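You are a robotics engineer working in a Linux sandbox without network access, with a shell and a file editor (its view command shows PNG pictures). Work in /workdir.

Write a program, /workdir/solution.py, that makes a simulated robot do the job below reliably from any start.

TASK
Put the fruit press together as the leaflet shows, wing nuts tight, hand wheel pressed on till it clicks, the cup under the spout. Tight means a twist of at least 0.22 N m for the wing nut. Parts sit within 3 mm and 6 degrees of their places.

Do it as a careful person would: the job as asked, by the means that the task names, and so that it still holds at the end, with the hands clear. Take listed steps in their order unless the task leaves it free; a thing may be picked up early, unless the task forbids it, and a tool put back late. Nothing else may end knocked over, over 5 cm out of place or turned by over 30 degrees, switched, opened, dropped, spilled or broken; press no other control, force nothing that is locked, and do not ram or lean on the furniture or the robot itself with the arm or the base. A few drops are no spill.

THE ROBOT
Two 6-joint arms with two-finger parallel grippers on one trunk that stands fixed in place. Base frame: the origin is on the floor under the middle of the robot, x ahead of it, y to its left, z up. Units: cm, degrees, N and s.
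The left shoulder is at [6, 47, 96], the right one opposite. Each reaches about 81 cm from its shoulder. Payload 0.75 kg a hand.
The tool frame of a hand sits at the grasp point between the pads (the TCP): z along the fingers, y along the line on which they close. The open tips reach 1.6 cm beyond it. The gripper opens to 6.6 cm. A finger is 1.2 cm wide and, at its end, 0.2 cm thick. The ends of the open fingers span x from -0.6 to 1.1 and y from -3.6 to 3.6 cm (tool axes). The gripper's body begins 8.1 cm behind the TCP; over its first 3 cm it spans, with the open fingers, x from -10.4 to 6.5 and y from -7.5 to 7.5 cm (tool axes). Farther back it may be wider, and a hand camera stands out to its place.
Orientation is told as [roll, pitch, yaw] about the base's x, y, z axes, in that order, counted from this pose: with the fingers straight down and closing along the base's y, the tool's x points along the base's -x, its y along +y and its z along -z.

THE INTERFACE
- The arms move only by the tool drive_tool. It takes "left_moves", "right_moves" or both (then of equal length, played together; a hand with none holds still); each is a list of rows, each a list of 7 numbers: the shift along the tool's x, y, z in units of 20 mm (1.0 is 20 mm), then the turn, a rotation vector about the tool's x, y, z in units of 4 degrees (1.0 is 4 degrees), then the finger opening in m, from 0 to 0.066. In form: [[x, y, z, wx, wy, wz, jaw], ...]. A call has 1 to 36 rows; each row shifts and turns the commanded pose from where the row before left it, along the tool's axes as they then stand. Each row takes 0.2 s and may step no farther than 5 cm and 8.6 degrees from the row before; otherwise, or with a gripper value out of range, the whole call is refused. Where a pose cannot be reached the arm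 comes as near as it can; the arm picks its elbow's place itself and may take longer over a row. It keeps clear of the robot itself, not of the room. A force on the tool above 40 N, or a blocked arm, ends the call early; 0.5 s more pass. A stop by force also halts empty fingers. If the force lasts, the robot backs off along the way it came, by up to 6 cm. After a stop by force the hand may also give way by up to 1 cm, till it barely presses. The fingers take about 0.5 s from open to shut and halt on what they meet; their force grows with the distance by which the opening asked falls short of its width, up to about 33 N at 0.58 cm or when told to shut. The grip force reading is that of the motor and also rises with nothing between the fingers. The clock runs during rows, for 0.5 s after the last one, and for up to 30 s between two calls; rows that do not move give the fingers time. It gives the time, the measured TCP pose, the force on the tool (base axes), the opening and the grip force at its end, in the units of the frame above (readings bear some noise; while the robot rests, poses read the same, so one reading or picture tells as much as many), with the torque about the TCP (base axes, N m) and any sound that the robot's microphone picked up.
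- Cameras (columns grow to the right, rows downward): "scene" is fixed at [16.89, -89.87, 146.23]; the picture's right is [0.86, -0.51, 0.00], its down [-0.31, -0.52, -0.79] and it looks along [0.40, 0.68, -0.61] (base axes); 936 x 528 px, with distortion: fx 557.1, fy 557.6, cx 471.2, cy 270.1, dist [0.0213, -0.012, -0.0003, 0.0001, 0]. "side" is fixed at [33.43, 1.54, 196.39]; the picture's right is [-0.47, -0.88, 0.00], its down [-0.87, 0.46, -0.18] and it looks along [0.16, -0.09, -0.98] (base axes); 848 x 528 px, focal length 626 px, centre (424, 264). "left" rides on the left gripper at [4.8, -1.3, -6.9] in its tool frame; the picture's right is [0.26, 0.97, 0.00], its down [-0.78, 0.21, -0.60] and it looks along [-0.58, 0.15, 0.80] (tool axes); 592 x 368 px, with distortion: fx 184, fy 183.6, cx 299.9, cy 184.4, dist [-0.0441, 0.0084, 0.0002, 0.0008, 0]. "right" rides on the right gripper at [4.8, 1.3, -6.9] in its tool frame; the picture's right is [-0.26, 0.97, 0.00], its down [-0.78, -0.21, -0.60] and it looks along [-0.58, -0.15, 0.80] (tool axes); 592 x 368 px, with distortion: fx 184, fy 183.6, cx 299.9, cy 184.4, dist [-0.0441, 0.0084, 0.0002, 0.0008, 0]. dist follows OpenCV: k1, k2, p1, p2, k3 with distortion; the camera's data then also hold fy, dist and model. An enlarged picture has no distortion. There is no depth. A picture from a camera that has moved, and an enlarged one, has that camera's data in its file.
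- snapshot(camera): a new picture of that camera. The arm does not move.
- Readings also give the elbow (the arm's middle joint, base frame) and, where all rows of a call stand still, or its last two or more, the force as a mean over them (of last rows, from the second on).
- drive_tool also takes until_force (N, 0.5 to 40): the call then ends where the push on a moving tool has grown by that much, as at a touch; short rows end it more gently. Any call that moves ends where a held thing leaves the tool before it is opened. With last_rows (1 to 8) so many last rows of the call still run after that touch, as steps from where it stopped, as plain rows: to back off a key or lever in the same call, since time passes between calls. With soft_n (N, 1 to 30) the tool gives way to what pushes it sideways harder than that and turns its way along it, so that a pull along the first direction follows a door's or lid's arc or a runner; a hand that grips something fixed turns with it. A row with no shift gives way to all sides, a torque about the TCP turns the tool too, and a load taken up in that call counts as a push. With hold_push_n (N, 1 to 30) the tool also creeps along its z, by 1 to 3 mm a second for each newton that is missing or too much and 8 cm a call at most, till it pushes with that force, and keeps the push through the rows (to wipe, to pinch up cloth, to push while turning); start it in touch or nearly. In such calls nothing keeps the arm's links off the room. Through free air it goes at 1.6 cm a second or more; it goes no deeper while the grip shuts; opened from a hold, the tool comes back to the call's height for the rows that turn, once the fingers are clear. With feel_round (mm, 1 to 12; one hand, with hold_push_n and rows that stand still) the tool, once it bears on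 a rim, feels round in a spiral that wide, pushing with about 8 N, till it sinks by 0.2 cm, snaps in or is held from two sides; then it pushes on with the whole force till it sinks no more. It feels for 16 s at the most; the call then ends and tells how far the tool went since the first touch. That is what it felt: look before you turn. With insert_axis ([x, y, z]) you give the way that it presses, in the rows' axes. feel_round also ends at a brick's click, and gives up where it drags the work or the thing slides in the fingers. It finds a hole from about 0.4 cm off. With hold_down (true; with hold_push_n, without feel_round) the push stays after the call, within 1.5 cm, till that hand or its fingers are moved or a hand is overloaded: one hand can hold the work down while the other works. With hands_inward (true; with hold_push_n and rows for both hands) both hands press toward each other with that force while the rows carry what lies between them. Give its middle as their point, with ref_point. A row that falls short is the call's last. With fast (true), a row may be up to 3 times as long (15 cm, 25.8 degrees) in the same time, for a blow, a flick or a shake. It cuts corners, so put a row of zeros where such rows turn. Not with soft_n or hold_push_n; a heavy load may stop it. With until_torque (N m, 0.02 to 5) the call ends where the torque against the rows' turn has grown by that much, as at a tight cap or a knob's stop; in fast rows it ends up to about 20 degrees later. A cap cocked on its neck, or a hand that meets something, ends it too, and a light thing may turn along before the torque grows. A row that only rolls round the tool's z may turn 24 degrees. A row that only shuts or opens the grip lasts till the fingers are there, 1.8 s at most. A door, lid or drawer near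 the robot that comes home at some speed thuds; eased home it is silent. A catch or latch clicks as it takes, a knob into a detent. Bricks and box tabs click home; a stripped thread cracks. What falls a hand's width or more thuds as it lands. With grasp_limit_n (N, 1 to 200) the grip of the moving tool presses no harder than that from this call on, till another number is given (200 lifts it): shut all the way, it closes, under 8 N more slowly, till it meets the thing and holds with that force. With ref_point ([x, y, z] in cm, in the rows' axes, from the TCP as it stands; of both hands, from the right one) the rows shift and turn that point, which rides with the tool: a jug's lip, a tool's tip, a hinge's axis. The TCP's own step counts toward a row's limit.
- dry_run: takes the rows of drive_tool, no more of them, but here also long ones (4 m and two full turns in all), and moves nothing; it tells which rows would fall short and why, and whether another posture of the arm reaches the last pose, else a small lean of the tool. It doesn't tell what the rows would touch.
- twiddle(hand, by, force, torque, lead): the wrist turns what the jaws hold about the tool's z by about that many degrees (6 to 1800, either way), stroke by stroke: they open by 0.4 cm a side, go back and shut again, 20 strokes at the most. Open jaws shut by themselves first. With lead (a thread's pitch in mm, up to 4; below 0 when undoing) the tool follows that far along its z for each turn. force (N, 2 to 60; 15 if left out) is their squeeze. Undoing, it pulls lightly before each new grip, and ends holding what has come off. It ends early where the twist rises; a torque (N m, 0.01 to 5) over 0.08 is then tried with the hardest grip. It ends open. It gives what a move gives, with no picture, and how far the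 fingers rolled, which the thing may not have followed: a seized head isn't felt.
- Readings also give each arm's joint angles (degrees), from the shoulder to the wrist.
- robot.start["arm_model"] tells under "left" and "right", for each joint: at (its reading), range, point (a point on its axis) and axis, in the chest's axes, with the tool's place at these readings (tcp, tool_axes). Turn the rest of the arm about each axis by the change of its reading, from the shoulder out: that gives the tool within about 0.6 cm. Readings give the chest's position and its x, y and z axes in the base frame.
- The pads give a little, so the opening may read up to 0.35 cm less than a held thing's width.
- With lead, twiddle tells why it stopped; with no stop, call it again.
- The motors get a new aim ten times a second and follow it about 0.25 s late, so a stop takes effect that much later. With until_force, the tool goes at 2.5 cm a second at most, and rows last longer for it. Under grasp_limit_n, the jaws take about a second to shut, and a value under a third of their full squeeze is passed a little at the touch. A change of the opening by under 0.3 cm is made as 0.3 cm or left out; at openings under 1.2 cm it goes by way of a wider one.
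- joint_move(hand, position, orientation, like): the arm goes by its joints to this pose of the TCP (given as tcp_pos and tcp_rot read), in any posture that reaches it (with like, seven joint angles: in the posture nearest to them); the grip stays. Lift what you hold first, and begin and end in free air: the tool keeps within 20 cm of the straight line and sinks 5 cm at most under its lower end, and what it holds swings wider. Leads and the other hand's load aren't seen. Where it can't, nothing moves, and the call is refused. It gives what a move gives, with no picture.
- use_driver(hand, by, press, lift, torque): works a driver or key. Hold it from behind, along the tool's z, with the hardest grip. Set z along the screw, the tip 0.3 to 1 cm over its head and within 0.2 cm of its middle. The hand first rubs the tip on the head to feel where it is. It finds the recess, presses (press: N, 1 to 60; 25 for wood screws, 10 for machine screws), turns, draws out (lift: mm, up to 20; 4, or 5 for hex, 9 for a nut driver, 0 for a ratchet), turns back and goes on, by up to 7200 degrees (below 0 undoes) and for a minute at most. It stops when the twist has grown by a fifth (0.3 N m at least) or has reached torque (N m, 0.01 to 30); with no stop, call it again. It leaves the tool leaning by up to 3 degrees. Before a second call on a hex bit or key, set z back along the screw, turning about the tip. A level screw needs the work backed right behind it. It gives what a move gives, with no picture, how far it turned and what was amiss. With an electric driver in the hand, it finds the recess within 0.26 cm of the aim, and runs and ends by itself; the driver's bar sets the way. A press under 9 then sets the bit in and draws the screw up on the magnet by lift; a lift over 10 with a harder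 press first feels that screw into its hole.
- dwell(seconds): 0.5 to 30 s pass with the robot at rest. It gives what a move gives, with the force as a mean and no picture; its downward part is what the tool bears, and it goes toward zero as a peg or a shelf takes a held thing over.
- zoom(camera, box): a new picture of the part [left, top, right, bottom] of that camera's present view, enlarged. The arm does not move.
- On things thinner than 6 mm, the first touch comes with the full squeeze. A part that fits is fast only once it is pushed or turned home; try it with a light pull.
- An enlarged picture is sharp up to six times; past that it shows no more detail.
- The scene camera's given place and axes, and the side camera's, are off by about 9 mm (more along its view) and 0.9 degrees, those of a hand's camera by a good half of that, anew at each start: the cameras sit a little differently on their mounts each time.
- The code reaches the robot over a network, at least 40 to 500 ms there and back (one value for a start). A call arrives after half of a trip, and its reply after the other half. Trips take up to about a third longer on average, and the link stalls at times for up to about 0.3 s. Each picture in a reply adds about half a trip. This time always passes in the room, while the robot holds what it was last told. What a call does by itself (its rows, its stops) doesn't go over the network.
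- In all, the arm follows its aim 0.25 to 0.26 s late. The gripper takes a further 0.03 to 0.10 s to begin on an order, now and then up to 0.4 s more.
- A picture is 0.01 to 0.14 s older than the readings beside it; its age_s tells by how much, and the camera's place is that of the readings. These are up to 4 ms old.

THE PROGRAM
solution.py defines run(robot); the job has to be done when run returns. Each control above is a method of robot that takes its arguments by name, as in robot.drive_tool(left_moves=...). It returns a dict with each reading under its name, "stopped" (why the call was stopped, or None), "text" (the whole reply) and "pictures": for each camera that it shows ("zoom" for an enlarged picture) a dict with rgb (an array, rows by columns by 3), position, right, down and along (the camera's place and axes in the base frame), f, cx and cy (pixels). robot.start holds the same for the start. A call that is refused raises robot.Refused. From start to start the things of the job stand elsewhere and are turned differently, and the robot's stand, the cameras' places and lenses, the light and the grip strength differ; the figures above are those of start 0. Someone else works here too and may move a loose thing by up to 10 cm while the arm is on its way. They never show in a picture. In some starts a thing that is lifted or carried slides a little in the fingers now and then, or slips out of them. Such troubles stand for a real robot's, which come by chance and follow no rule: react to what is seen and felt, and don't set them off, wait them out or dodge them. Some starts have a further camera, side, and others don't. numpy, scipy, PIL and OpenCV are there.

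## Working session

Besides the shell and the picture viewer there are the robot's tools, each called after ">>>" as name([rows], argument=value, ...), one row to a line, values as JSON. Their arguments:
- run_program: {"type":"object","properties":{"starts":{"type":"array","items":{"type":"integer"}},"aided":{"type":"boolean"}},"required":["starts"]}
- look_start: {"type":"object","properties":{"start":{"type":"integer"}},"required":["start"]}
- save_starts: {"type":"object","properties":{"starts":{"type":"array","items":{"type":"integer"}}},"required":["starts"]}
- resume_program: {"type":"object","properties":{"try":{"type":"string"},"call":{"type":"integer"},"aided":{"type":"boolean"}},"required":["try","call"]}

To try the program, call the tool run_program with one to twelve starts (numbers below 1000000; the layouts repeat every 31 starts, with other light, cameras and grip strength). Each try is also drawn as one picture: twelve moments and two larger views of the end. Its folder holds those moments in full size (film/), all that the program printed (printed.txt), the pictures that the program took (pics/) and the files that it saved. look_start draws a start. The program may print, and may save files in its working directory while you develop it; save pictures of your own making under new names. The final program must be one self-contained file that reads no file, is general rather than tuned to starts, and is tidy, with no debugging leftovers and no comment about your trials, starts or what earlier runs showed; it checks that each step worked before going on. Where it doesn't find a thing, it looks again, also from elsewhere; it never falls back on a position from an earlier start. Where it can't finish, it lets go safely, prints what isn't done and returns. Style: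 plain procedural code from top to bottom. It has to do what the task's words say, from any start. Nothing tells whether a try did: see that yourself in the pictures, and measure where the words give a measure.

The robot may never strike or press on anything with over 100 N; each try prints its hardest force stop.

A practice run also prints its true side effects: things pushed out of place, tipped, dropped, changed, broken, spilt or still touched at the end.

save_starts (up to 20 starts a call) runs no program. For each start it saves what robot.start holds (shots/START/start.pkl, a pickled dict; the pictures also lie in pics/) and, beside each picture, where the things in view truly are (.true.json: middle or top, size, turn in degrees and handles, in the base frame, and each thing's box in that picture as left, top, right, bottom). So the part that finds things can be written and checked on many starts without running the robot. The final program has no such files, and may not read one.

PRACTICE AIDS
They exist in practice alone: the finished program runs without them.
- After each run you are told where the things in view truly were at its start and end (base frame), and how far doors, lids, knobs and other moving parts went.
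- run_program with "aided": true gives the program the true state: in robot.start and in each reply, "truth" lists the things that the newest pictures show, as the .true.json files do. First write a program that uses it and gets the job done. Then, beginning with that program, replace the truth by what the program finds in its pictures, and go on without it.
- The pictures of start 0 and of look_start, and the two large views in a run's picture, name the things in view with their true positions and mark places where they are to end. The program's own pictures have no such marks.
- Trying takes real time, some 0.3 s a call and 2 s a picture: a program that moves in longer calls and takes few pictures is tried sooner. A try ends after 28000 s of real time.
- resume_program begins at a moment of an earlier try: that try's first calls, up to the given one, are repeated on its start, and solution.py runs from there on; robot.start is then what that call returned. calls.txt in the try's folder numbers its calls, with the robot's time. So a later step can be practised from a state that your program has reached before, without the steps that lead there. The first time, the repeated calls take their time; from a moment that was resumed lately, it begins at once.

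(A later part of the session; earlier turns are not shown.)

```bash
cd /workdir/dev; cat src/m_job.py src/k_handle.py
```

```text
# ---------------------------------------------------------------- the job

SETBACKS = 10


def check_table():
    """Loose things that the fixed cameras no longer show in their places count as lost."""
    views = [take_view(camera) for camera in fixed_cameras()]
    for thing in list(world.things):
        if not thing.seated and thing.kind not in (BASE, LEAFLET):
            fits = [found.quality for found in (measure(thing, view) for view in views) if found and found.count > 60]
            if fits and max(fits) < 0.35:
                with suppress(Setback):
                    inspect(thing, SHIFTING)


def loose(kind):
    return [thing for thing in world.things if thing.kind is kind and not thing.seated]


def tidy_up(kind):
    """Empty the hands and bring the knowledge of the table up to date."""
    for arm in world.arms:
        if arm.held:
            put_aside(arm)
    check_table()
    for thing in list(world.lost):
        if (thing.T[:3, 3].any() or thing.kind is kind and not loose(kind)):
            if locate(thing):
                world.lost.remove(thing)
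            else:
                reseat(thing, np.eye(4), STANDING)
    if not loose(kind):
        raise Setback(f'no {kind.name} was found')


def middle_of(thing):
    return apply(place(thing), thing.kind.middle)


def arrivals(kind, target):
    return [thing for thing in loose(kind) if norm(middle_of(thing) - apply(target.homes[0], kind.middle)) < 2.5]


def choose_move(kind, seat_for, rescuing):
    """The next move toward seating a part of that kind, and whether it ends in the seat."""
    target = seat_for()
    things = arrivals(kind, target) or loose(kind)
    move = rescuing_move(kind) if rescuing else NO_WAY
    move = next_move(things, target) if move is NO_WAY else move
    move = clearing_move(things, seat_for) if move is NO_WAY else move
    for daring in (0.25, 0.5, 0.75):
        move = next_move(things, target, daring) if move is NO_WAY else move
    if move is NO_WAY:
        raise Setback(f'no arm can bring the {kind.name} to its place')
    return move, move.put.spot is target


def sits_well(thing, target):
    """Whether the thing is seen at home in its seat. A first look that speaks against it is checked from close by."""
    kind, expected = thing.kind, place(thing)
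    for closely in (False, True):
        inspect(thing, 2.5 * SETTLING, closely)
        home = place(target.anchor) @ inverse(target.origin) @ target.homes[0]
        off, tilt = middle_of(thing) - apply(home, kind.middle), abs(wrap(lean(place(thing)), 180))
        if norm(off[:2]) < {CUP: 0.2, STAVE: 0.55}.get(kind, 0.35) and abs(off[2]) < (0.6 if kind is STRAINER else 0.3) and tilt < (8 if kind is STAVE else 5):
            return True
        if not closely:
            reseat(thing, expected, SETTLING)
    return False


def stand_up(stave, target):
    """Push the top of a leaning stave over its foot, so that it drops into the pocket."""
    for _ in range(2):
        home = place(target.anchor) @ inverse(target.origin) @ target.homes[0]
        top = max(apply(place(stave), [Z * 0.9, Z * (STAVE_LENGTH - 0.9)]), key=lambda point: point[2])
        shift = (home[:3, 3] - top) * [1, 1, 0]
        move = shoving_move(stave, top, shift) if norm(shift) > 0.5 else NO_WAY
        if move is NO_WAY:
            break
        shove(move)
        reseat(stave, nearest_alike(STAVE, home, place(stave)), SETTLING)
        if sits_well(stave, target):
            return True
    return False


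def install(kind, *which):
    """Bring a part of that kind to its seat and see that it sits there."""
    setbacks, world.failures = 0, []
    for _ in range(3 * SETBACKS):
        move = None
        try:
            target = kind.seat(*which)
            for thing in arrivals(kind, target):
                if not thing.hand:
                    thing.seated = sits_well(thing, target) or kind is STAVE and stand_up(thing, target)
                    if thing.seated:
                        return thing
                    print(f'trying again: the {kind.name} sits askew')
            tidy_up(kind)
            move, last = choose_move(kind, lambda: kind.seat(*which), setbacks < SETBACKS / 2)
            carry(move, last)
            if not last:
                inspect(move.thing, 2.5 * SETTLING)
        except Setback as setback:
            print(f'trying again: {setback}')
            world.failures += [move] if move and not isinstance(setback, Surprise) else []
            setbacks += 1
            if setbacks > SETBACKS:
                break
    raise Setback(f'the {kind.name} could not be put in its place')


def fasten(side):
    nut = None
    for attempt in range(SETBACKS // 2):
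        nut = nut if nut and nut.seated else install(NUT, side)
        try:
            return tighten(nut_arm(side), nut, side, 0.1 + 0.05 * attempt)
        except Setback as setback:
            print(f'trying again: {setback}')
    raise Setback('a wing nut could not be tightened')


def fill_pockets():
    for k in pocket_order():
        install(STAVE, k)


STRAINER.seat, STAVE.seat, HOOP.seat, SLEEVE.seat = strainer_seat, pocket_seat, hoop_seat, sleeve_seat
YOKE.seat, NUT.seat, WHEEL.seat, CUP.seat = yoke_seat, nut_seat, wheel_seat, cup_seat
STEPS = [('the strainer', install, STRAINER), ('the staves', fill_pockets), ('the hoop', install, HOOP),
         ('the left sleeve', install, SLEEVE, 1), ('the right sleeve', install, SLEEVE, -1), ('the yoke', install, YOKE),
         ('the left wing nut', fasten, 1), ('the right wing nut', fasten, -1), ('the hand wheel', install, WHEEL), ('the cup', install, CUP)]


def run(robot):
    set_up(robot)
    done = 0
    try:
        survey()
        for _, step, *details in STEPS:
            step(*details)
            done += 1
    except Setback as setback:
        print(f'giving up: {setback}; not done: ' + ', '.join(step[0] for step in STEPS[done:]))
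    for arm in world.arms:
        with suppress(Setback):
            if arm.held:
                put_aside(arm)
        with suppress(Setback):
            park(arm)


# ---------------------------------------------------------------- taking and setting parts

SLIDING = np.array([0.15, 0.02, 0.15, 0.4, 3, 0.4])
SETTLING = np.array([0.1, 0.1, 0.1, 2, 2, 4])
SURE_ENOUGH, TO_TABLE = 0.06, 0.4


def near(arm, T, way, posture):
    travel(arm, joints_for(arm, shifted(T, way), posture))
    rest(arm)


def settle(arm, goal, point, way, tolerance):
    """Come along way until the point (in the tool's frame) lies where the tool pose goal puts it; tells what is missing."""
    for attempt in range(5):
        run_up(arm, goal, way)
        miss = gap(tool_pose(arm) @ at(*point), goal @ at(*point))
        if attempt and -miss[:3] @ unit(way) > 0.7:
            break
        learn(arm, 0.85 * miss, apply(goal, point))
        if norm(miss[:3]) < tolerance:
            break
    return norm(miss[:3])


def grasp_pose(move):
    return place(move.thing) @ move.thing.kind.alike[move.take.index] @ move.grip.T


def look_at_fingers(arm, thing, play=SHIFTING, landmarks=()):
    """Measure a thing at or between the fingers: with the fixed cameras or the other hand's if the hand's own does not show it."""
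    points = np.vstack([outline(thing.kind, place(thing)), ball(tool_pose(arm)[:3, 3], 2.5)])
    seen = look(thing, [arm.fingers, *landmarks], points, [arm.camera], play)
    second = seen or look(thing, [arm.fingers, *landmarks], points, fixed_cameras(), play)
    seen, helper = seen if second is None else second, other_arm(arm)
    if seen is None and not thing.hand and watch(helper, points[::3], thing):
        seen = look(thing, [arm.fingers, *landmarks], points, [helper.camera], play)
        park(helper)
    return seen


def in_groove(stave, rack):
    """A stave in a rack has gone wherever the rack went; it may have slid along the groove."""
    T = inverse(place(rack)) @ place(stave)
    doubt(rack, [0.2, 0.2, 0, 0, 0, 1])
    tie(stave, rack, nearest_alike(STAVE, at(apply(T, STAVE.middle)[0], 0, RACK_FLOOR), T), [0.3, 0.06, 0.03, 0.7, 0.5, 1])


def hold(arm, thing, grip):
    """The jaws have shut: the thing now lies between the pads, squared to them."""
    T = inverse(tool_pose(arm)) @ place(thing)
    slip = inverse(grip) @ inverse(T)
    reseat(thing, pose(rot(rotvec(slip[:3, :3]) * [1, 0, 1]), slip[:3, 3] * Y) @ T, np.zeros(6), arm)
    doubt(thing, [0.15, 0.06, 0.15, 1.5, 3, 1.5])
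    arm.held, arm.width, thing.seated = thing, arm.opening, False


def let_go(move, T, sigma=SETTLING):
    """Leave the held part, which will then have that pose, and draw the hand back."""
    arm, thing = move.arm, move.thing
    if move.put.spot.rim or thing.kind is not CUP:
        rest(arm)
    for daring in (0, 0.5):
        out = way_out(arm, true_joints(arm), move.grip, hindrances(arm), scenery(shapes_of([thing])), daring=daring)
        if out.cost < np.inf:
            break
    reseat(thing, T, sigma)
    arm.held, arm.jaw = None, out.opening
    drive(arm, [arm.aim] * 3)
    run_back(arm, out.way)


def run_back(arm, way):
    glide(arm, shifted(tool_pose(arm), way))
    rest(arm)


def grasp(move):
    arm, thing, way = move.arm, move.thing, move.take.way
    planned, racks = place(thing), [rack for rack in [move.take.spot.anchor] if rack.kind is RACK]
    for rack in racks:
        in_groove(thing, rack)
    set_jaws(arm, move.take.opening)
    near(arm, grasp_pose(move), way, move.take.q)
    for share in (0.6, 0):
        if look_at_fingers(arm, thing, SHIFTING * [1, 1, 1, 2, 2, 0.1] if racks else SHIFTING, racks) is False:
            lose(thing)
            raise Surprise(f'the {thing.kind.name} is not where it was')
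        if norm(gap(planned, place(thing)) * [1, 1, 1, 0.2, 0.2, 0.1]) > 2.5:
            raise Surprise(f'the {thing.kind.name} has shifted')
        glide(arm, *[shifted(grasp_pose(move), way * part) for part in ((1, 0.75) if share else (0.2,))])
        if settle(arm, shifted(grasp_pose(move), way * share), np.zeros(3), way * 0.15, 0.3 if share else 0.2) > 0.7:
            run_back(arm, way * (1 - share))
            doubt(thing, SHIFTING)
            raise Setback(f'the fingers did not get round the {thing.kind.name}')
    if thing.kind is NUT:
        glide(arm, shifted(grasp_pose(move), -Z * TO_TABLE))
        drive(arm, [arm.aim + bracing(arm, arm.q, -Z * 1.5)] * 2)
        shut(arm)
    else:
        set_jaws(arm, 0, grasp_limit_n=200)
    if abs(arm.opening - move.grip.width + 0.15) > 0.4:
        set_jaws(arm, move.take.opening)
        run_back(arm, way)
        lose(thing)
        raise Setback(f'the fingers missed the {thing.kind.name}')
    hold(arm, thing, thing.kind.alike[move.take.index] @ move.grip.T)
    arm.errand = move


def draw_out(move, path):
    """Lift the held part by these shifts; if it sticks, leave it where it is."""
    arm, start, before = move.arm, tool_pose(move.arm), place(move.thing)
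    stopped = drive(arm, aims_for(arm, postures_to(arm, [shifted(start, shift) for shift in path], 0.5)), True)['stopped']
    if stopped or tool_pose(arm)[2, 3] - start[2, 3] < min(path[-1][2] - 1.6, 1.0):
        with suppress(Setback):
            glide(arm, start)
        let_go(move, before, 2.5 * SETTLING)
        raise Setback(f'the {move.thing.kind.name} sticks')


def goal_of(move, shift=0.0, home=False):
    """Where the part is to be let go, or to come to rest, as things are now known."""
    where = move.put.spot
    T = (where.homes if home else where.places)[move.put.index] @ inverse(move.thing.kind.alike[move.take.index])
    return shifted(place(where.anchor) @ inverse(where.origin) @ T, shift)


def entry_of(move):
    """How far over its goal the part meets the rim."""
    return move.put.spot.rim - (goal_of(move) - goal_of(move, home=True))[2, 3]


def tool_for(move, shift=0.0):
    return goal_of(move, shift) @ inverse(own_pose(move.thing))


def foot_of(move):
    """The middle of the held part's underside, in the tool's frame."""
    return apply(own_pose(move.thing) @ move.thing.kind.alike[move.take.index], np.zeros(3))


def miss_of(move):
    """The shift from the held part's foot to its goal."""
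    return apply(tool_for(move), foot_of(move)) - apply(tool_pose(move.arm), foot_of(move))


def mouth_of(move):
    return apply(tool_for(move, Z * entry_of(move)), foot_of(move))


def widest_doubt(move):
    """The standard deviation of the held part's foot against its spot, as a vector the way it is greatest."""
    J = (sway(move.thing, mouth_of(move)) - sway(move.put.spot.anchor, mouth_of(move)))[:3] * [[1], [1], [0.6]]
    values, vectors = np.linalg.eigh(J @ world.P @ J.T)
    return vectors[:, -1] * np.sqrt(values[-1])


def look_at_seat(move, cameras):
    thing, anchor = move.thing, move.put.spot.anchor
    marks = [anchor] if anchor.kind is RACK else [world.base] + [t for t in world.things if t.kind is YOKE and t.seated]
    return look(thing, marks, np.vstack([outline(thing.kind, place(thing)), ball(mouth_of(move), 4)]), cameras)


def take_aim(move, wary):
    """Measure the part against its seat, unless it can't be made out. The other hand's camera helps, from the sides where doubt is left."""
    helper = other_arm(move.arm)
    rest(move.arm)
    doubt(move.thing, SLIDING / 2)
    seen = look_at_seat(move, [camera for camera in world.cameras if camera is not helper.camera or not parked(helper)])
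    for limit in (0 if wary else SURE_ENOUGH, SURE_ENOUGH):
        if norm(widest_doubt(move)) > limit and watch(helper, ball(mouth_of(move) + Z, 1.5), move.thing, unit(widest_doubt(move))):
            seen = look_at_seat(move, [helper.camera])
    return seen is not False


def peck(move, scatter):
    """Dab the part at the rim, righting the aim each time, until it dips in."""
    arm, entry = move.arm, entry_of(move)
    depth = 0.6 if entry else 0.3
    for k in range(5 if scatter else 3):
        aside = scatter * np.array([np.cos(2.5 * k), np.sin(2.5 * k), 0]) * (k > 0)
        run_up(arm, tool_for(move, Z * (entry - depth) + aside), Z * (depth + 0.6))
        miss = miss_of(move)
        if -miss[2] < entry - 0.25 and norm(miss[:2]) < 0.6 or entry < 0.5 and norm(miss[:2] + aside[:2]) < 0.08:
            return True
        learn(arm, np.r_[0.8 * (miss + aside)[:2], np.zeros(4)], apply(tool_pose(arm), foot_of(move)))
    return False


def lower(move):
    """Take the part down until it stands or sticks; tells whether it may be let go there."""
    entry = entry_of(move)
    for depth in np.unique([1.2, entry + 0.4, entry + 1.0, entry + 1.6]):
        glide(move.arm, tool_for(move, Z * (entry - depth)))
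        sunk = entry + miss_of(move)[2]
        if sunk < min(entry - 0.7, 0.55) or entry and norm(miss_of(move)[:2]) > 0.9:
            return False
        if depth > entry and (move.put.spot.deep_enough or entry - 0.3) < sunk < depth - 0.15:
            return True
    return sunk > min(entry - 0.4, entry / 2)


def thread_in(move):
    """Bring the part from just over its rim down into its seat."""
    arm, where = move.arm, move.put.spot
    way = 0.8 * unit(where.path[0])
    for attempt in range(5):
        with suppress(Bump):
            settle(arm, tool_for(move, Z * (entry_of(move) + 0.6)), foot_of(move), way, 0.3)
            aimed = take_aim(move, attempt % 2)
            if not (within_reach(move, true_joints(arm)) or restance(move) and within_reach(move, true_joints(arm))):
                break
            entry = entry_of(move)
            settle(arm, tool_for(move, Z * (entry + 0.4)), foot_of(move), way, 0.15)
            if aimed and peck(move, 0.05 * attempt * bool(entry)) and (not entry or lower(move)) and (not where.finish or where.finish(move)):
                return
        draw_out(move, [Z * (entry_of(move) + 0.8 + miss_of(move)[2])])
    raise Setback(f'the {move.thing.kind.name} did not go in')


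def within_reach(move, posture):
    q = joints_for(move.arm, tool_for(move), posture)
    room = room_left(move.arm, q, move.arm.opening, hindrances(move.arm), move.put.spot.daring)
    return excess(move.arm, q) < 1 and np.abs(q - posture).max() < 45 and room > -0.5


def restance(move):
    """Choose the part's pose at its spot anew, for the grip as it has turned out; tells whether there is one."""
    stance = stance_at(move.thing, move.put.spot, move.arm, present_grip(move))
    move.put = move.put if stance is NO_WAY else stance
    return stance is not NO_WAY


def present_grip(move):
    """The grip as it has turned out."""
    T = inverse(own_pose(move.thing) @ move.thing.kind.alike[move.take.index])
    return Record(T=T, width=move.arm.opening + 0.12, opening=move.grip.opening + move.arm.opening + 0.12 - move.grip.width, cost=0.0)


def deliver(move, exact):
    """Carry the held part to its spot and leave it there."""
    arm, thing, where = move.arm, move.thing, move.put.spot
    for attempt in range(3):
        restance(move)
        near(arm, tool_for(move), where.path[-1] + Z, move.put.q)
        doubt(thing, SLIDING)
        look_at_seat(move, [arm.camera])
        q = joints_for(arm, tool_for(move), move.put.q)
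        if excess(arm, q) < 1 and room_left(arm, q, arm.opening, hindrances(arm), where.daring) > -0.1 + 0.2 * (attempt == 0):
            break
    else:
        raise Setback(f'the {thing.kind.name} sits badly in the fingers')
    glide(arm, *[tool_for(move, shift) for shift in [where.path[-1] + Z, *where.path[::-1]] if norm(shift) > entry_of(move) + 0.9])
    if exact or where.rim:
        thread_in(move)
    else:
        settle(arm, tool_for(move, Z * 0.6), foot_of(move), Z * 0.8, 0.25)
        if where.finish:
            return where.finish(move)
        lower(move)
    let_go(move, goal_of(move, home=True))


def carry(move, exact):
    """Make the move. A part that is already on its way into the spot is only pushed on."""
    park(other_arm(move.arm))
    grasp(move)
    miss, turn = miss_of(move), gap(tool_pose(move.arm), tool_for(move))[3:]
    if norm(miss[:2]) < 0.5 and norm(turn) < 20 and -miss[2] < entry_of(move) - 0.5 and not move.put.spot.finish and lower(move):
        return let_go(move, goal_of(move, home=True))
    draw_out(move, move.take.spot.path)
    look_at_fingers(move.arm, move.thing)
    deliver(move, exact)


def shove(move):
    arm, thing, way = move.arm, move.thing, move.take.way
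    start = place(thing) @ move.grip.T
    park(other_arm(arm))
    set_jaws(arm, move.take.opening)
    near(arm, start, way, move.take.q)
    look_at_fingers(arm, thing)
    start = shifted(start, apply(place(thing), thing.kind.middle) - apply(move.take.spot.places[0], thing.kind.middle))
    glide(arm, shifted(start, way), shifted(start, way * 0.2))
    settle(arm, start, np.zeros(3), way * 0.15, 0.25)
    glide(arm, shifted(start, move.take.spot.path[-1]), start, pace=0.25)
    run_back(arm, way)


def rake(thing, shift, move):
    """Sweep the thing along the table with the held stave, and put the stave back."""
    glide(move.arm, tool_for(move), tool_for(move, shift), tool_for(move, 0.8 * shift), tool_for(move, 0.8 * shift + 3 * Z), pace=0.3)
    reseat(thing, shifted(place(thing), 0.8 * shift), STANDING)
    lose(thing)
    put_aside(move.arm)


def put_aside(arm):
    """Put what the hand holds back where it stood, or on a free place of the table."""
    errand = arm.errand
    if norm(miss_of(errand)[:2]) < 1 and -miss_of(errand)[2] < entry_of(errand) + 0.5:
        draw_out(errand, [Z * (entry_of(errand) + 1.5 + miss_of(errand)[2])])
    turned = abs(arm.opening + 0.15 - errand.grip.width) > 0.5
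    move = Record(thing=arm.held, arm=arm, grip=errand.grip if turned else present_grip(errand), cost=0.0, take=errand.take)
    source = errand.take.spot
    back = [source] if source.anchor.kind is RACK and source is not errand.put.spot and not turned else []
    arm.errand = move
    for stop in chain(back, islice(free_places(move.thing, [[move]]), 80)):
        move.put = stance_at(move.thing, stop, arm, move.grip)
        if move.put is not NO_WAY:
            return deliver(move, False)
    move.put = errand.put
    raise Setback(f'there is no place to put down the {move.thing.kind.name}')


def inspect(thing, play, closely=False):
    """Look at a thing that has been let go, from elsewhere too if it does not show. It is lost if it is not there."""
    points, marks = outline(thing.kind, place(thing), 1.6), [world.base]
    seen = None if closely else look(thing, marks, points, world.cameras, play)
    for arm in free_arms(points[0]):
        if not seen and watch(arm, points[::5], thing, unit(world.random.normal(size=3)) * closely):
            seen = look(thing, marks, points, world.cameras if closely else [arm.camera], play)
    if seen is False:
        lose(thing)
        raise Setback(f'the {thing.kind.name} is not where it was put')
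```

```bash
cd /workdir/dev; cat src/l_fasten.py src/i_motion.py
```

```text
# ---------------------------------------------------------------- wing nuts and hand wheel
# A nut is turned by the level hand, which swings about the post and takes a new grip for each stroke.

PILOT, PITCH, NUT_TRAVEL, WING_HEIGHT = 0.13, 0.125, 0.92, 1.7
ENOUGH_TWIST, PRYING_TWIST, SLIPPING_TWIST, FIRST_TURN = 0.42, 0.27, 0.2, 66


def post_top(side):
    return place(world.base) @ at(0, side * POST_Y, POST_TOP)


def level_tool(side, azimuth, height):
    """The tool that reaches past the post from that side, its pads that high over the post's top."""
    R = turns(2, azimuth + 180) @ turns(1, 90)
    return post_top(side) @ pose(R, Z * height - R @ [PAD_X_OFFSET, 0, -0.4])


def azimuth_of(arm):
    return heading(place(world.base)[:3, :3].T @ -tool_pose(arm)[:3, 2]) % 360


def swing_range(arm, side):
    """The least and the greatest azimuth from which the level hand can work at the post."""
    others = scenery(shapes_of([t for t in world.things if t.kind is not NUT and not t.hand]) + room())
    middle, ends = heading(apply(inverse(post_top(side)), arm.shoulder)) % 360, []
    for sign in (-1, 1):
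        reach, q = 0, NEUTRAL
        while reach < 66:
            q = joints_for(arm, level_tool(side, middle + sign * (reach + 2), 0.85), q)
            if strain(arm, q) == np.inf or room_left(arm, q, 5.2, others) < TIGHT:
                break
            reach += 2
        ends.append(middle + sign * reach)
    return ends


def nut_arm(side):
    return max(world.arms, key=lambda arm: np.ptp(swing_range(arm, side)) + side * arm.shoulder[1] / 4)


def nut_seat(side=1):
    return seat(at(0, side * POST_Y, POST_TOP - PILOT), ROUND, PILOT, grips=NUT.square_grips, finish=lambda move: start_thread(move, side),
                swings=[about_post(side, share * FIRST_TURN) for share in (1 / 3, 2 / 3, 1)])


def about_post(side, turn):
    """The motion that screws a nut that far down the post."""
    return post_top(side) @ at(yaw=-turn) @ inverse(post_top(side))


def start_thread(move, side):
    """Turn the held nut on the post's tip, pressing lightly; a pull tells whether the thread has taken."""
    arm = move.arm
    arc = [shifted(about_post(side, turn) @ tool_pose(arm), -0.4 * Z) for turn in np.linspace(0, FIRST_TURN, 24)]
    glide(arm, *arc)
    down = tool_pose(arm)
    glide(arm, shifted(down, Z * 0.9))
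    if tool_pose(arm)[2, 3] - down[2, 3] < 0.35:
        move.put.spot.homes = about_post(side, FIRST_TURN) @ np.array(move.put.spot.homes)
        return True
    glide(arm, *[shifted(T, Z * 1.3) for T in arc[::-1]])
    return False


def swing(arm, side, azimuth, height, jaw, **options):
    """Swing the level hand about the post, or about the nut where it has hold of it; tells the twist that the arm then reads."""
    start, postures = azimuth_of(arm), [true_joints(arm)]
    meant = level_tool(side, start, height)
    drawn = meant[:3, :3] @ ((inverse(meant) @ tool_pose(arm))[:3, 3] * [0, 1, 0.5]) * (0.2 < arm.opening < 4)
    for share in easing(int(abs(azimuth - start) / 7.2) + 3):
        postures.append(joints_for(arm, shifted(level_tool(side, start + (azimuth - start) * share, height), drawn), postures[-1]))
    arm.jaw = jaw
    reply = drive(arm, aims_for(arm, postures[1:]), jaw == 0, **options)
    if reply['stopped']:
        return np.inf if 'torque' in reply['stopped'] else np.nan
    return reply[arm.name + '_ft_torque'][2]


def take_hold(arm, side, azimuth, level):
    """Swing the open hand back and shut it on the nut. What it misses after a stop tells the command that the robot has set."""
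    goal, hub = level_tool(side, azimuth, level), apply(post_top(side), Z * level)
    for attempt in range(8):
        swing(arm, side, azimuth, level, 5.2)
        miss = gap(tool_pose(arm), goal)
        if arm.astray:
            arm.aim, arm.astray = arm.aim - correction(arm, miss, hub), False
        else:
            learn(arm, 0.5 * miss, hub)
        if norm(miss[:3]) < 0.45 + 0.1 * attempt and not shut(arm, 22)['stopped'] and arm.opening > 0.7:
            return True
        set_jaws(arm, 5.2, may_stop=True, grasp_limit_n=200)
        swing(arm, side, azimuth - 25, level, 5.2)
    return False


def stroke(arm, side, level, steps, idle):
    """Turn the held nut step by step. Tells 1 if it resists and pries the jaws apart, and 0.5 if they slip on the tips of its wings.
    A twist in the last step alone may come from the hand brushing the spindle."""
    narrowest, slipping = arm.opening, False
    for azimuth, readings in zip(steps, idle):
        reading = swing(arm, side, azimuth, level, 0, grasp_limit_n=200 if arm.opening > 1.6 else 22, until_torque=0.7)
        twist, narrowest = reading - np.median(readings), min(narrowest, arm.opening)
        if arm.opening > 1.6 and (twist > PRYING_TWIST and arm.opening > narrowest + 0.3 or twist > ENOUGH_TWIST and azimuth > steps[-1]):
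            return 1
        if not twist < ENOUGH_TWIST:
            break
        if slipping and twist > SLIPPING_TWIST:
            return 0.5
        slipping = arm.opening > 2.9 and twist > SLIPPING_TWIST
        readings += [reading] if twist < SLIPPING_TWIST else []
    return 0


def tighten(arm, nut, side, allowance):
    """Run the nut down stroke by stroke until the twist has grown well over that of the idle swing, and see that it is down on the yoke."""
    low, high = swing_range(arm, side)
    steps, proof = np.linspace(high, low, 2 + int((high - low) / 15))[1:], 0
    depth = post_top(side)[2, 3] - place(nut)[2, 3]
    park(other_arm(arm))
    set_jaws(arm, 5.2, may_stop=True, grasp_limit_n=200)
    tool = level_tool(side, (low + high) / 2, WING_HEIGHT - depth)
    near(arm, tool, -4.5 * tool[:3, 2], NEUTRAL)
    glide(arm, shifted(tool, -4.5 * tool[:3, 2]), tool)
    swing(arm, side, high, WING_HEIGHT - depth, 5.2)
    idle = [[swing(arm, side, azimuth, WING_HEIGHT - depth, 5.2)] for azimuth in steps]
    for _ in range(48):
        if proof >= 1 or not take_hold(arm, side, high, WING_HEIGHT - depth):
            break
        proof += stroke(arm, side, WING_HEIGHT - depth, steps, idle)
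        depth = NUT_TRAVEL if proof else min(depth + PITCH * (0.5 if high - low > 112 else 0.25), NUT_TRAVEL)
        reseat(nut, post_top(side) @ at(z=-depth, yaw=azimuth_of(arm) + 90 * (arm.opening > 2.9)), [0.05, 0.05, 0.25, 1, 1, 15])
        if proof:
            rest(arm)
        set_jaws(arm, 5.2, may_stop=True, grasp_limit_n=200)
    run_back(arm, -4.5 * tool_pose(arm)[:3, 2])
    arm.astray = True
    inspect(nut, [0, 0, 0.3, 0, 0, 20])
    if proof < 1 or post_top(side)[2, 3] - place(nut)[2, 3] < NUT_TRAVEL - allowance:
        raise Setback('the wing nut is still loose')


def wheel_seat():
    yoke = next((thing for thing in world.things if thing.kind is YOKE and thing.seated), None)
    return seat(at(z=PIN_FOOT + YOKE_HOME * (not yoke)), WHEEL.alike, PIN_TOP - PIN_FOOT, anchor=yoke, finish=press_home)


def press_home(move):
    """Push the held wheel down, harder and harder until it clicks, righting any tilt and sideways push on the way."""
    arm, hub = move.arm, place(move.thing)[:3, 3]
    reply = rest(arm)
    start, upright = arm.aim, tool_pose(arm)
    for force in np.minimum(np.arange(4, 46, 2.5), 36):
        surplus = (reply[arm.name + '_ft_force'] - Z * force) * [0.5, 0.5, 0.9]
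        tilt = gap(tool_pose(arm), upright) * [0, 0, 0, 1, 1, 1]
        aim = arm.aim + bracing(arm, arm.q, surplus, hub - upright[:3, 3]) + correction(arm, tilt, hub)
        reply = drive(arm, np.linspace(arm.aim, aim, 4)[[1, 2, 3, 3]], True)
        clicked = 'snap' in reply['text'] or 'click' in reply['text']
        if clicked or reply['stopped']:
            break
    drive(arm, np.linspace(arm.aim, start, 7), True)
    return clicked


# ---------------------------------------------------------------- moving the arms
# The joints are soft: a command has to lead its joint by the sag and, the way it moves, by the friction.

def call(control, **arguments):
    try:
        reply = getattr(world.robot, control)(**arguments)
    except world.robot.Refused:
        raise Setback('the robot refused a move')
    if 'out of reach' in reply['text']:
        reply['stopped'] = 'out of reach'
    for arm in world.arms:
        q = read_joints(arm, reply)
        loosen(arm, np.abs(q - arm.q))
        arm.q, arm.opening = q, reply[arm.name + '_finger_gap']
    return reply


def bracing(arm, q, force, lever=np.zeros(3)):
    """How far the commands have to lead the joints for the tool to give that force at that lever from the TCP."""
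    return np.degrees(np.degrees(force @ about(jacobian(arm, q), lever)[:3]) / 100 / STIFFNESS)


def sag_and_friction(arm, q):
    T = forward(arm, q)
    r = norm((T[:3, 3] - 14 * T[:3, 2] - arm.shoulder)[:2])
    load = bracing(arm, q, Z * arm.held.kind.weight) if arm.held else 0
    return np.array([0, -0.024 * r, -0.7, 0, -0.15, 0]) + load, np.array([0.25, 0.0145 * r, 0.45, 0.3, 0.35, 0.3])


def follow_up(arm, aim, reply):
    """Note the new command. After a stop the robot has set its own, which is known only roughly."""
    if np.abs(aim - arm.q).max() > 90:
        aim = backward(arm, forward(arm, aim), arm.q)
    arm.aim, arm.astray = (arm.q + 0.75 * sag_and_friction(arm, arm.q)[0], True) if reply['stopped'] else (aim, arm.astray)
    thing = arm.held
    if thing and (arm.opening < 0.08 < arm.width - 0.3 or 'left the tool' in reply['text'] and arm.opening < 0.08):
        lose(thing)
        raise Setback(f'the {thing.kind.name} slipped out of the fingers')
    if thing and abs(arm.opening - arm.width) > 0.45:
        arm.width = arm.opening
        raise Setback(f'the {thing.kind.name} has turned in the fingers')


def swing_to(arm, aim):
    """Go by the joints; this also makes the command known exactly."""
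    T = forward(arm, aim)
    angles = Rotation.from_matrix(T[:3, :3] @ FINGERS_DOWN).as_euler('xyz', degrees=True)
    reply = call('joint_move', hand=arm.name, position=T[:3, 3].tolist(), orientation=angles.tolist(),
                 like=np.insert(aim * arm.mirror, 2, 0).tolist())
    arm.astray = False
    follow_up(arm, aim, reply)


def stepped(arm, a, b):
    """Commands that lead from a to b, at most a row apart."""
    step = gap(forward(arm, a), forward(arm, b))
    if norm(step[:3]) < 4.8 and norm(step[3:]) < 8.3 and np.abs(b - a).max() < 30:
        return [b]
    return stepped(arm, a, (a + b) / 2) + stepped(arm, (a + b) / 2, b)


def drive(arm, aims, may_stop=False, **options):
    """Send the command through these postures, a row for each, or more rows where the way is long."""
    path = [arm.aim]
    for aim in np.clip(aims, *END_STOPS):
        path += stepped(arm, path[-1], aim)
    for some in np.array_split(path[1:], 1 + (len(path) - 2) // 36):
        poses = forward(arm, np.vstack([arm.aim, some]))
        rows = [[*step[:3, 3] / 2, *rotvec(step[:3, :3]) / 4, arm.jaw / 100] for step in inverse(poses[:-1]) @ poses[1:]]
        reply = call('drive_tool', **{arm.name + '_moves': np.array(rows).tolist()}, **options)
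        follow_up(arm, some[-1], reply)
        if reply['stopped'] and not may_stop:
            raise Bump('the arm met something on its way')
        if reply['stopped']:
            break
    return reply


def aims_for(arm, postures):
    """The commands that bring the joints through these true postures."""
    last = true_joints(arm)
    unseen, aims = last - arm.q - arm.bias, []
    lead = arm.aim - arm.q - arm.bias - sag_and_friction(arm, arm.q)[0]
    for q in postures:
        sag, friction = sag_and_friction(arm, q)
        lead = np.clip(lead + 4 * (q - last), -friction, friction)
        aims.append(q - unseen + sag + lead)
        last = q
    return np.array(aims)


def run_up(arm, goal, way):
    """Draw back along way and come to the goal afresh, so that every joint's friction acts the same each time."""
    q = joints_for(arm, goal, true_joints(arm))
    back = joints_for(arm, shifted(goal, way), q) - q
    back = np.where(back < 0, -1, 1) * np.maximum(np.abs(back), 0.2)
    sag, friction = sag_and_friction(arm, q)
    aim, lead = q - true_joints(arm) + arm.q + sag + arm.bias, -np.sign(back) * friction
    drive(arm, [aim + back * share - lead for share in (0.7, 1, 1)] + [aim + back * share + lead for share in np.linspace(1, 0, 6)])


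def correction(arm, miss, point):
    """The turn of the joints that makes up for a miss of that point of the hand."""
    J = about(jacobian(arm, arm.q), point - tool_pose(arm)[:3, 3]) * np.array([[5], [5], [5], [1], [1], [1]])
    return np.linalg.solve(J.T @ J + 0.05 * np.eye(6), J.T @ (miss * [5, 5, 5, 1, 1, 1]))


def learn(arm, miss, point):
    bias = arm.bias + correction(arm, miss, point)
    arm.bias = bias * 3.5 / max(np.abs(bias).max(), 3.5)


def rest(arm):
    return drive(arm, [arm.q + sag_and_friction(arm, arm.q)[0] + arm.bias] * 2)


def postures_to(arm, goals, pace):
    """Postures along straight lines through the tool poses, at most pace apart."""
    q, T, postures = true_joints(arm), tool_pose(arm), []
    for goal in goals:
        step = gap(T, goal)
        n = 1 + int(max(norm(step[:3]) / pace, norm(step[3:]) / 4))
        for k in range(n):
            q = joints_for(arm, nudged(T, step * (k + 1) / n), q)
            postures.append(q)
        T = goal
    if np.abs(np.diff([true_joints(arm)] + postures, axis=0)).max() > 100:
        raise Setback('the wrist would have to turn over')
    return postures


def glide(arm, *goals, pace=0.5):
    drive(arm, aims_for(arm, postures_to(arm, goals, pace)))


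def set_jaws(arm, opening, **options):
    arm.jaw = opening
    drive(arm, [arm.q + sag_and_friction(arm, arm.q)[0] + arm.bias] * 3, **options)


def shut(arm, force=200):
    """Close the jaws while the arm keeps its command, and any push that goes with it."""
    arm.jaw = 0
    return drive(arm, [arm.aim] * 5, True, grasp_limit_n=force)


def easing(n):
    """Shares of a way for n rows that begin and end slowly."""
    shares = np.cumsum(np.minimum(np.minimum(np.arange(n), np.arange(n)[::-1]) * 0.4 + 0.3, 1))
    return shares / shares[-1]


def sweep(arm, stops):
    """Go through the postures by the joints, easing into and out of each. One row leaps over the straight wrist.
    Tells whether the arm got there."""
    postures = [true_joints(arm)]
    for stop in stops:
        path = joint_path(postures[-1], stop, 60)
        steps = np.array([gap(A, B) for A, B in zip(forward(arm, path[:-1]), forward(arm, path[1:]))])
        length = np.r_[0, np.cumsum(np.max([norm(steps[:, :3]) / 4.2, norm(steps[:, 3:]) / 7.2, np.abs(np.diff(path, axis=0)).max(1) / 12], 0))]
        postures.extend(np.array([np.interp(easing(int(length[-1]) + 3) * length[-1], length, angles) for angles in path.T]).T)
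    arm.bias, aims = np.zeros(6), [arm.aim]
    for aim in aims_for(arm, postures[1:]):
        leap = np.copysign(LEAP, aim[4])
        bends = [-leap, leap] * int(aims[-1][4] * leap < 0) + [max(aim[4], leap, key=abs)]
        aims += [np.r_[aim[:4], bend, aim[5]] for bend in bends]
    stopped = drive(arm, aims[1:], True)['stopped']
    if stopped and stopped != 'out of reach':
        raise Bump('the arm met something on its way')
    return not stopped and np.abs(true_joints(arm) - stops[-1]).max() < 20


def travel(arm, goal):
    """Take the arm out into the open, and on to the open air next to the goal."""
    for _ in range(4):
        others = hindrances(arm)
        start = open_air(arm, true_joints(arm), others)
        stops = route(arm, start, open_air(arm, goal, others), others)
        if np.abs(start - true_joints(arm)).max() > 0.01:
            glide(arm, tool_at(arm, start), pace=0.8)
        if arm.astray:
            with suppress(Setback):
                swing_to(arm, np.clip(arm.q + sag_and_friction(arm, arm.q)[0], LOWEST, HIGHEST))
        if not stops or sweep(arm, stops):
            return
    raise Setback('the arm took another posture')


def other_arm(arm):
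    return world.arms[arm is world.arms[0]]


def parked(arm):
    return np.abs(arm.q - PARK).max() < 5


def park(arm):
    if not parked(arm):
        travel(arm, PARK + world.x[arm.error])
```

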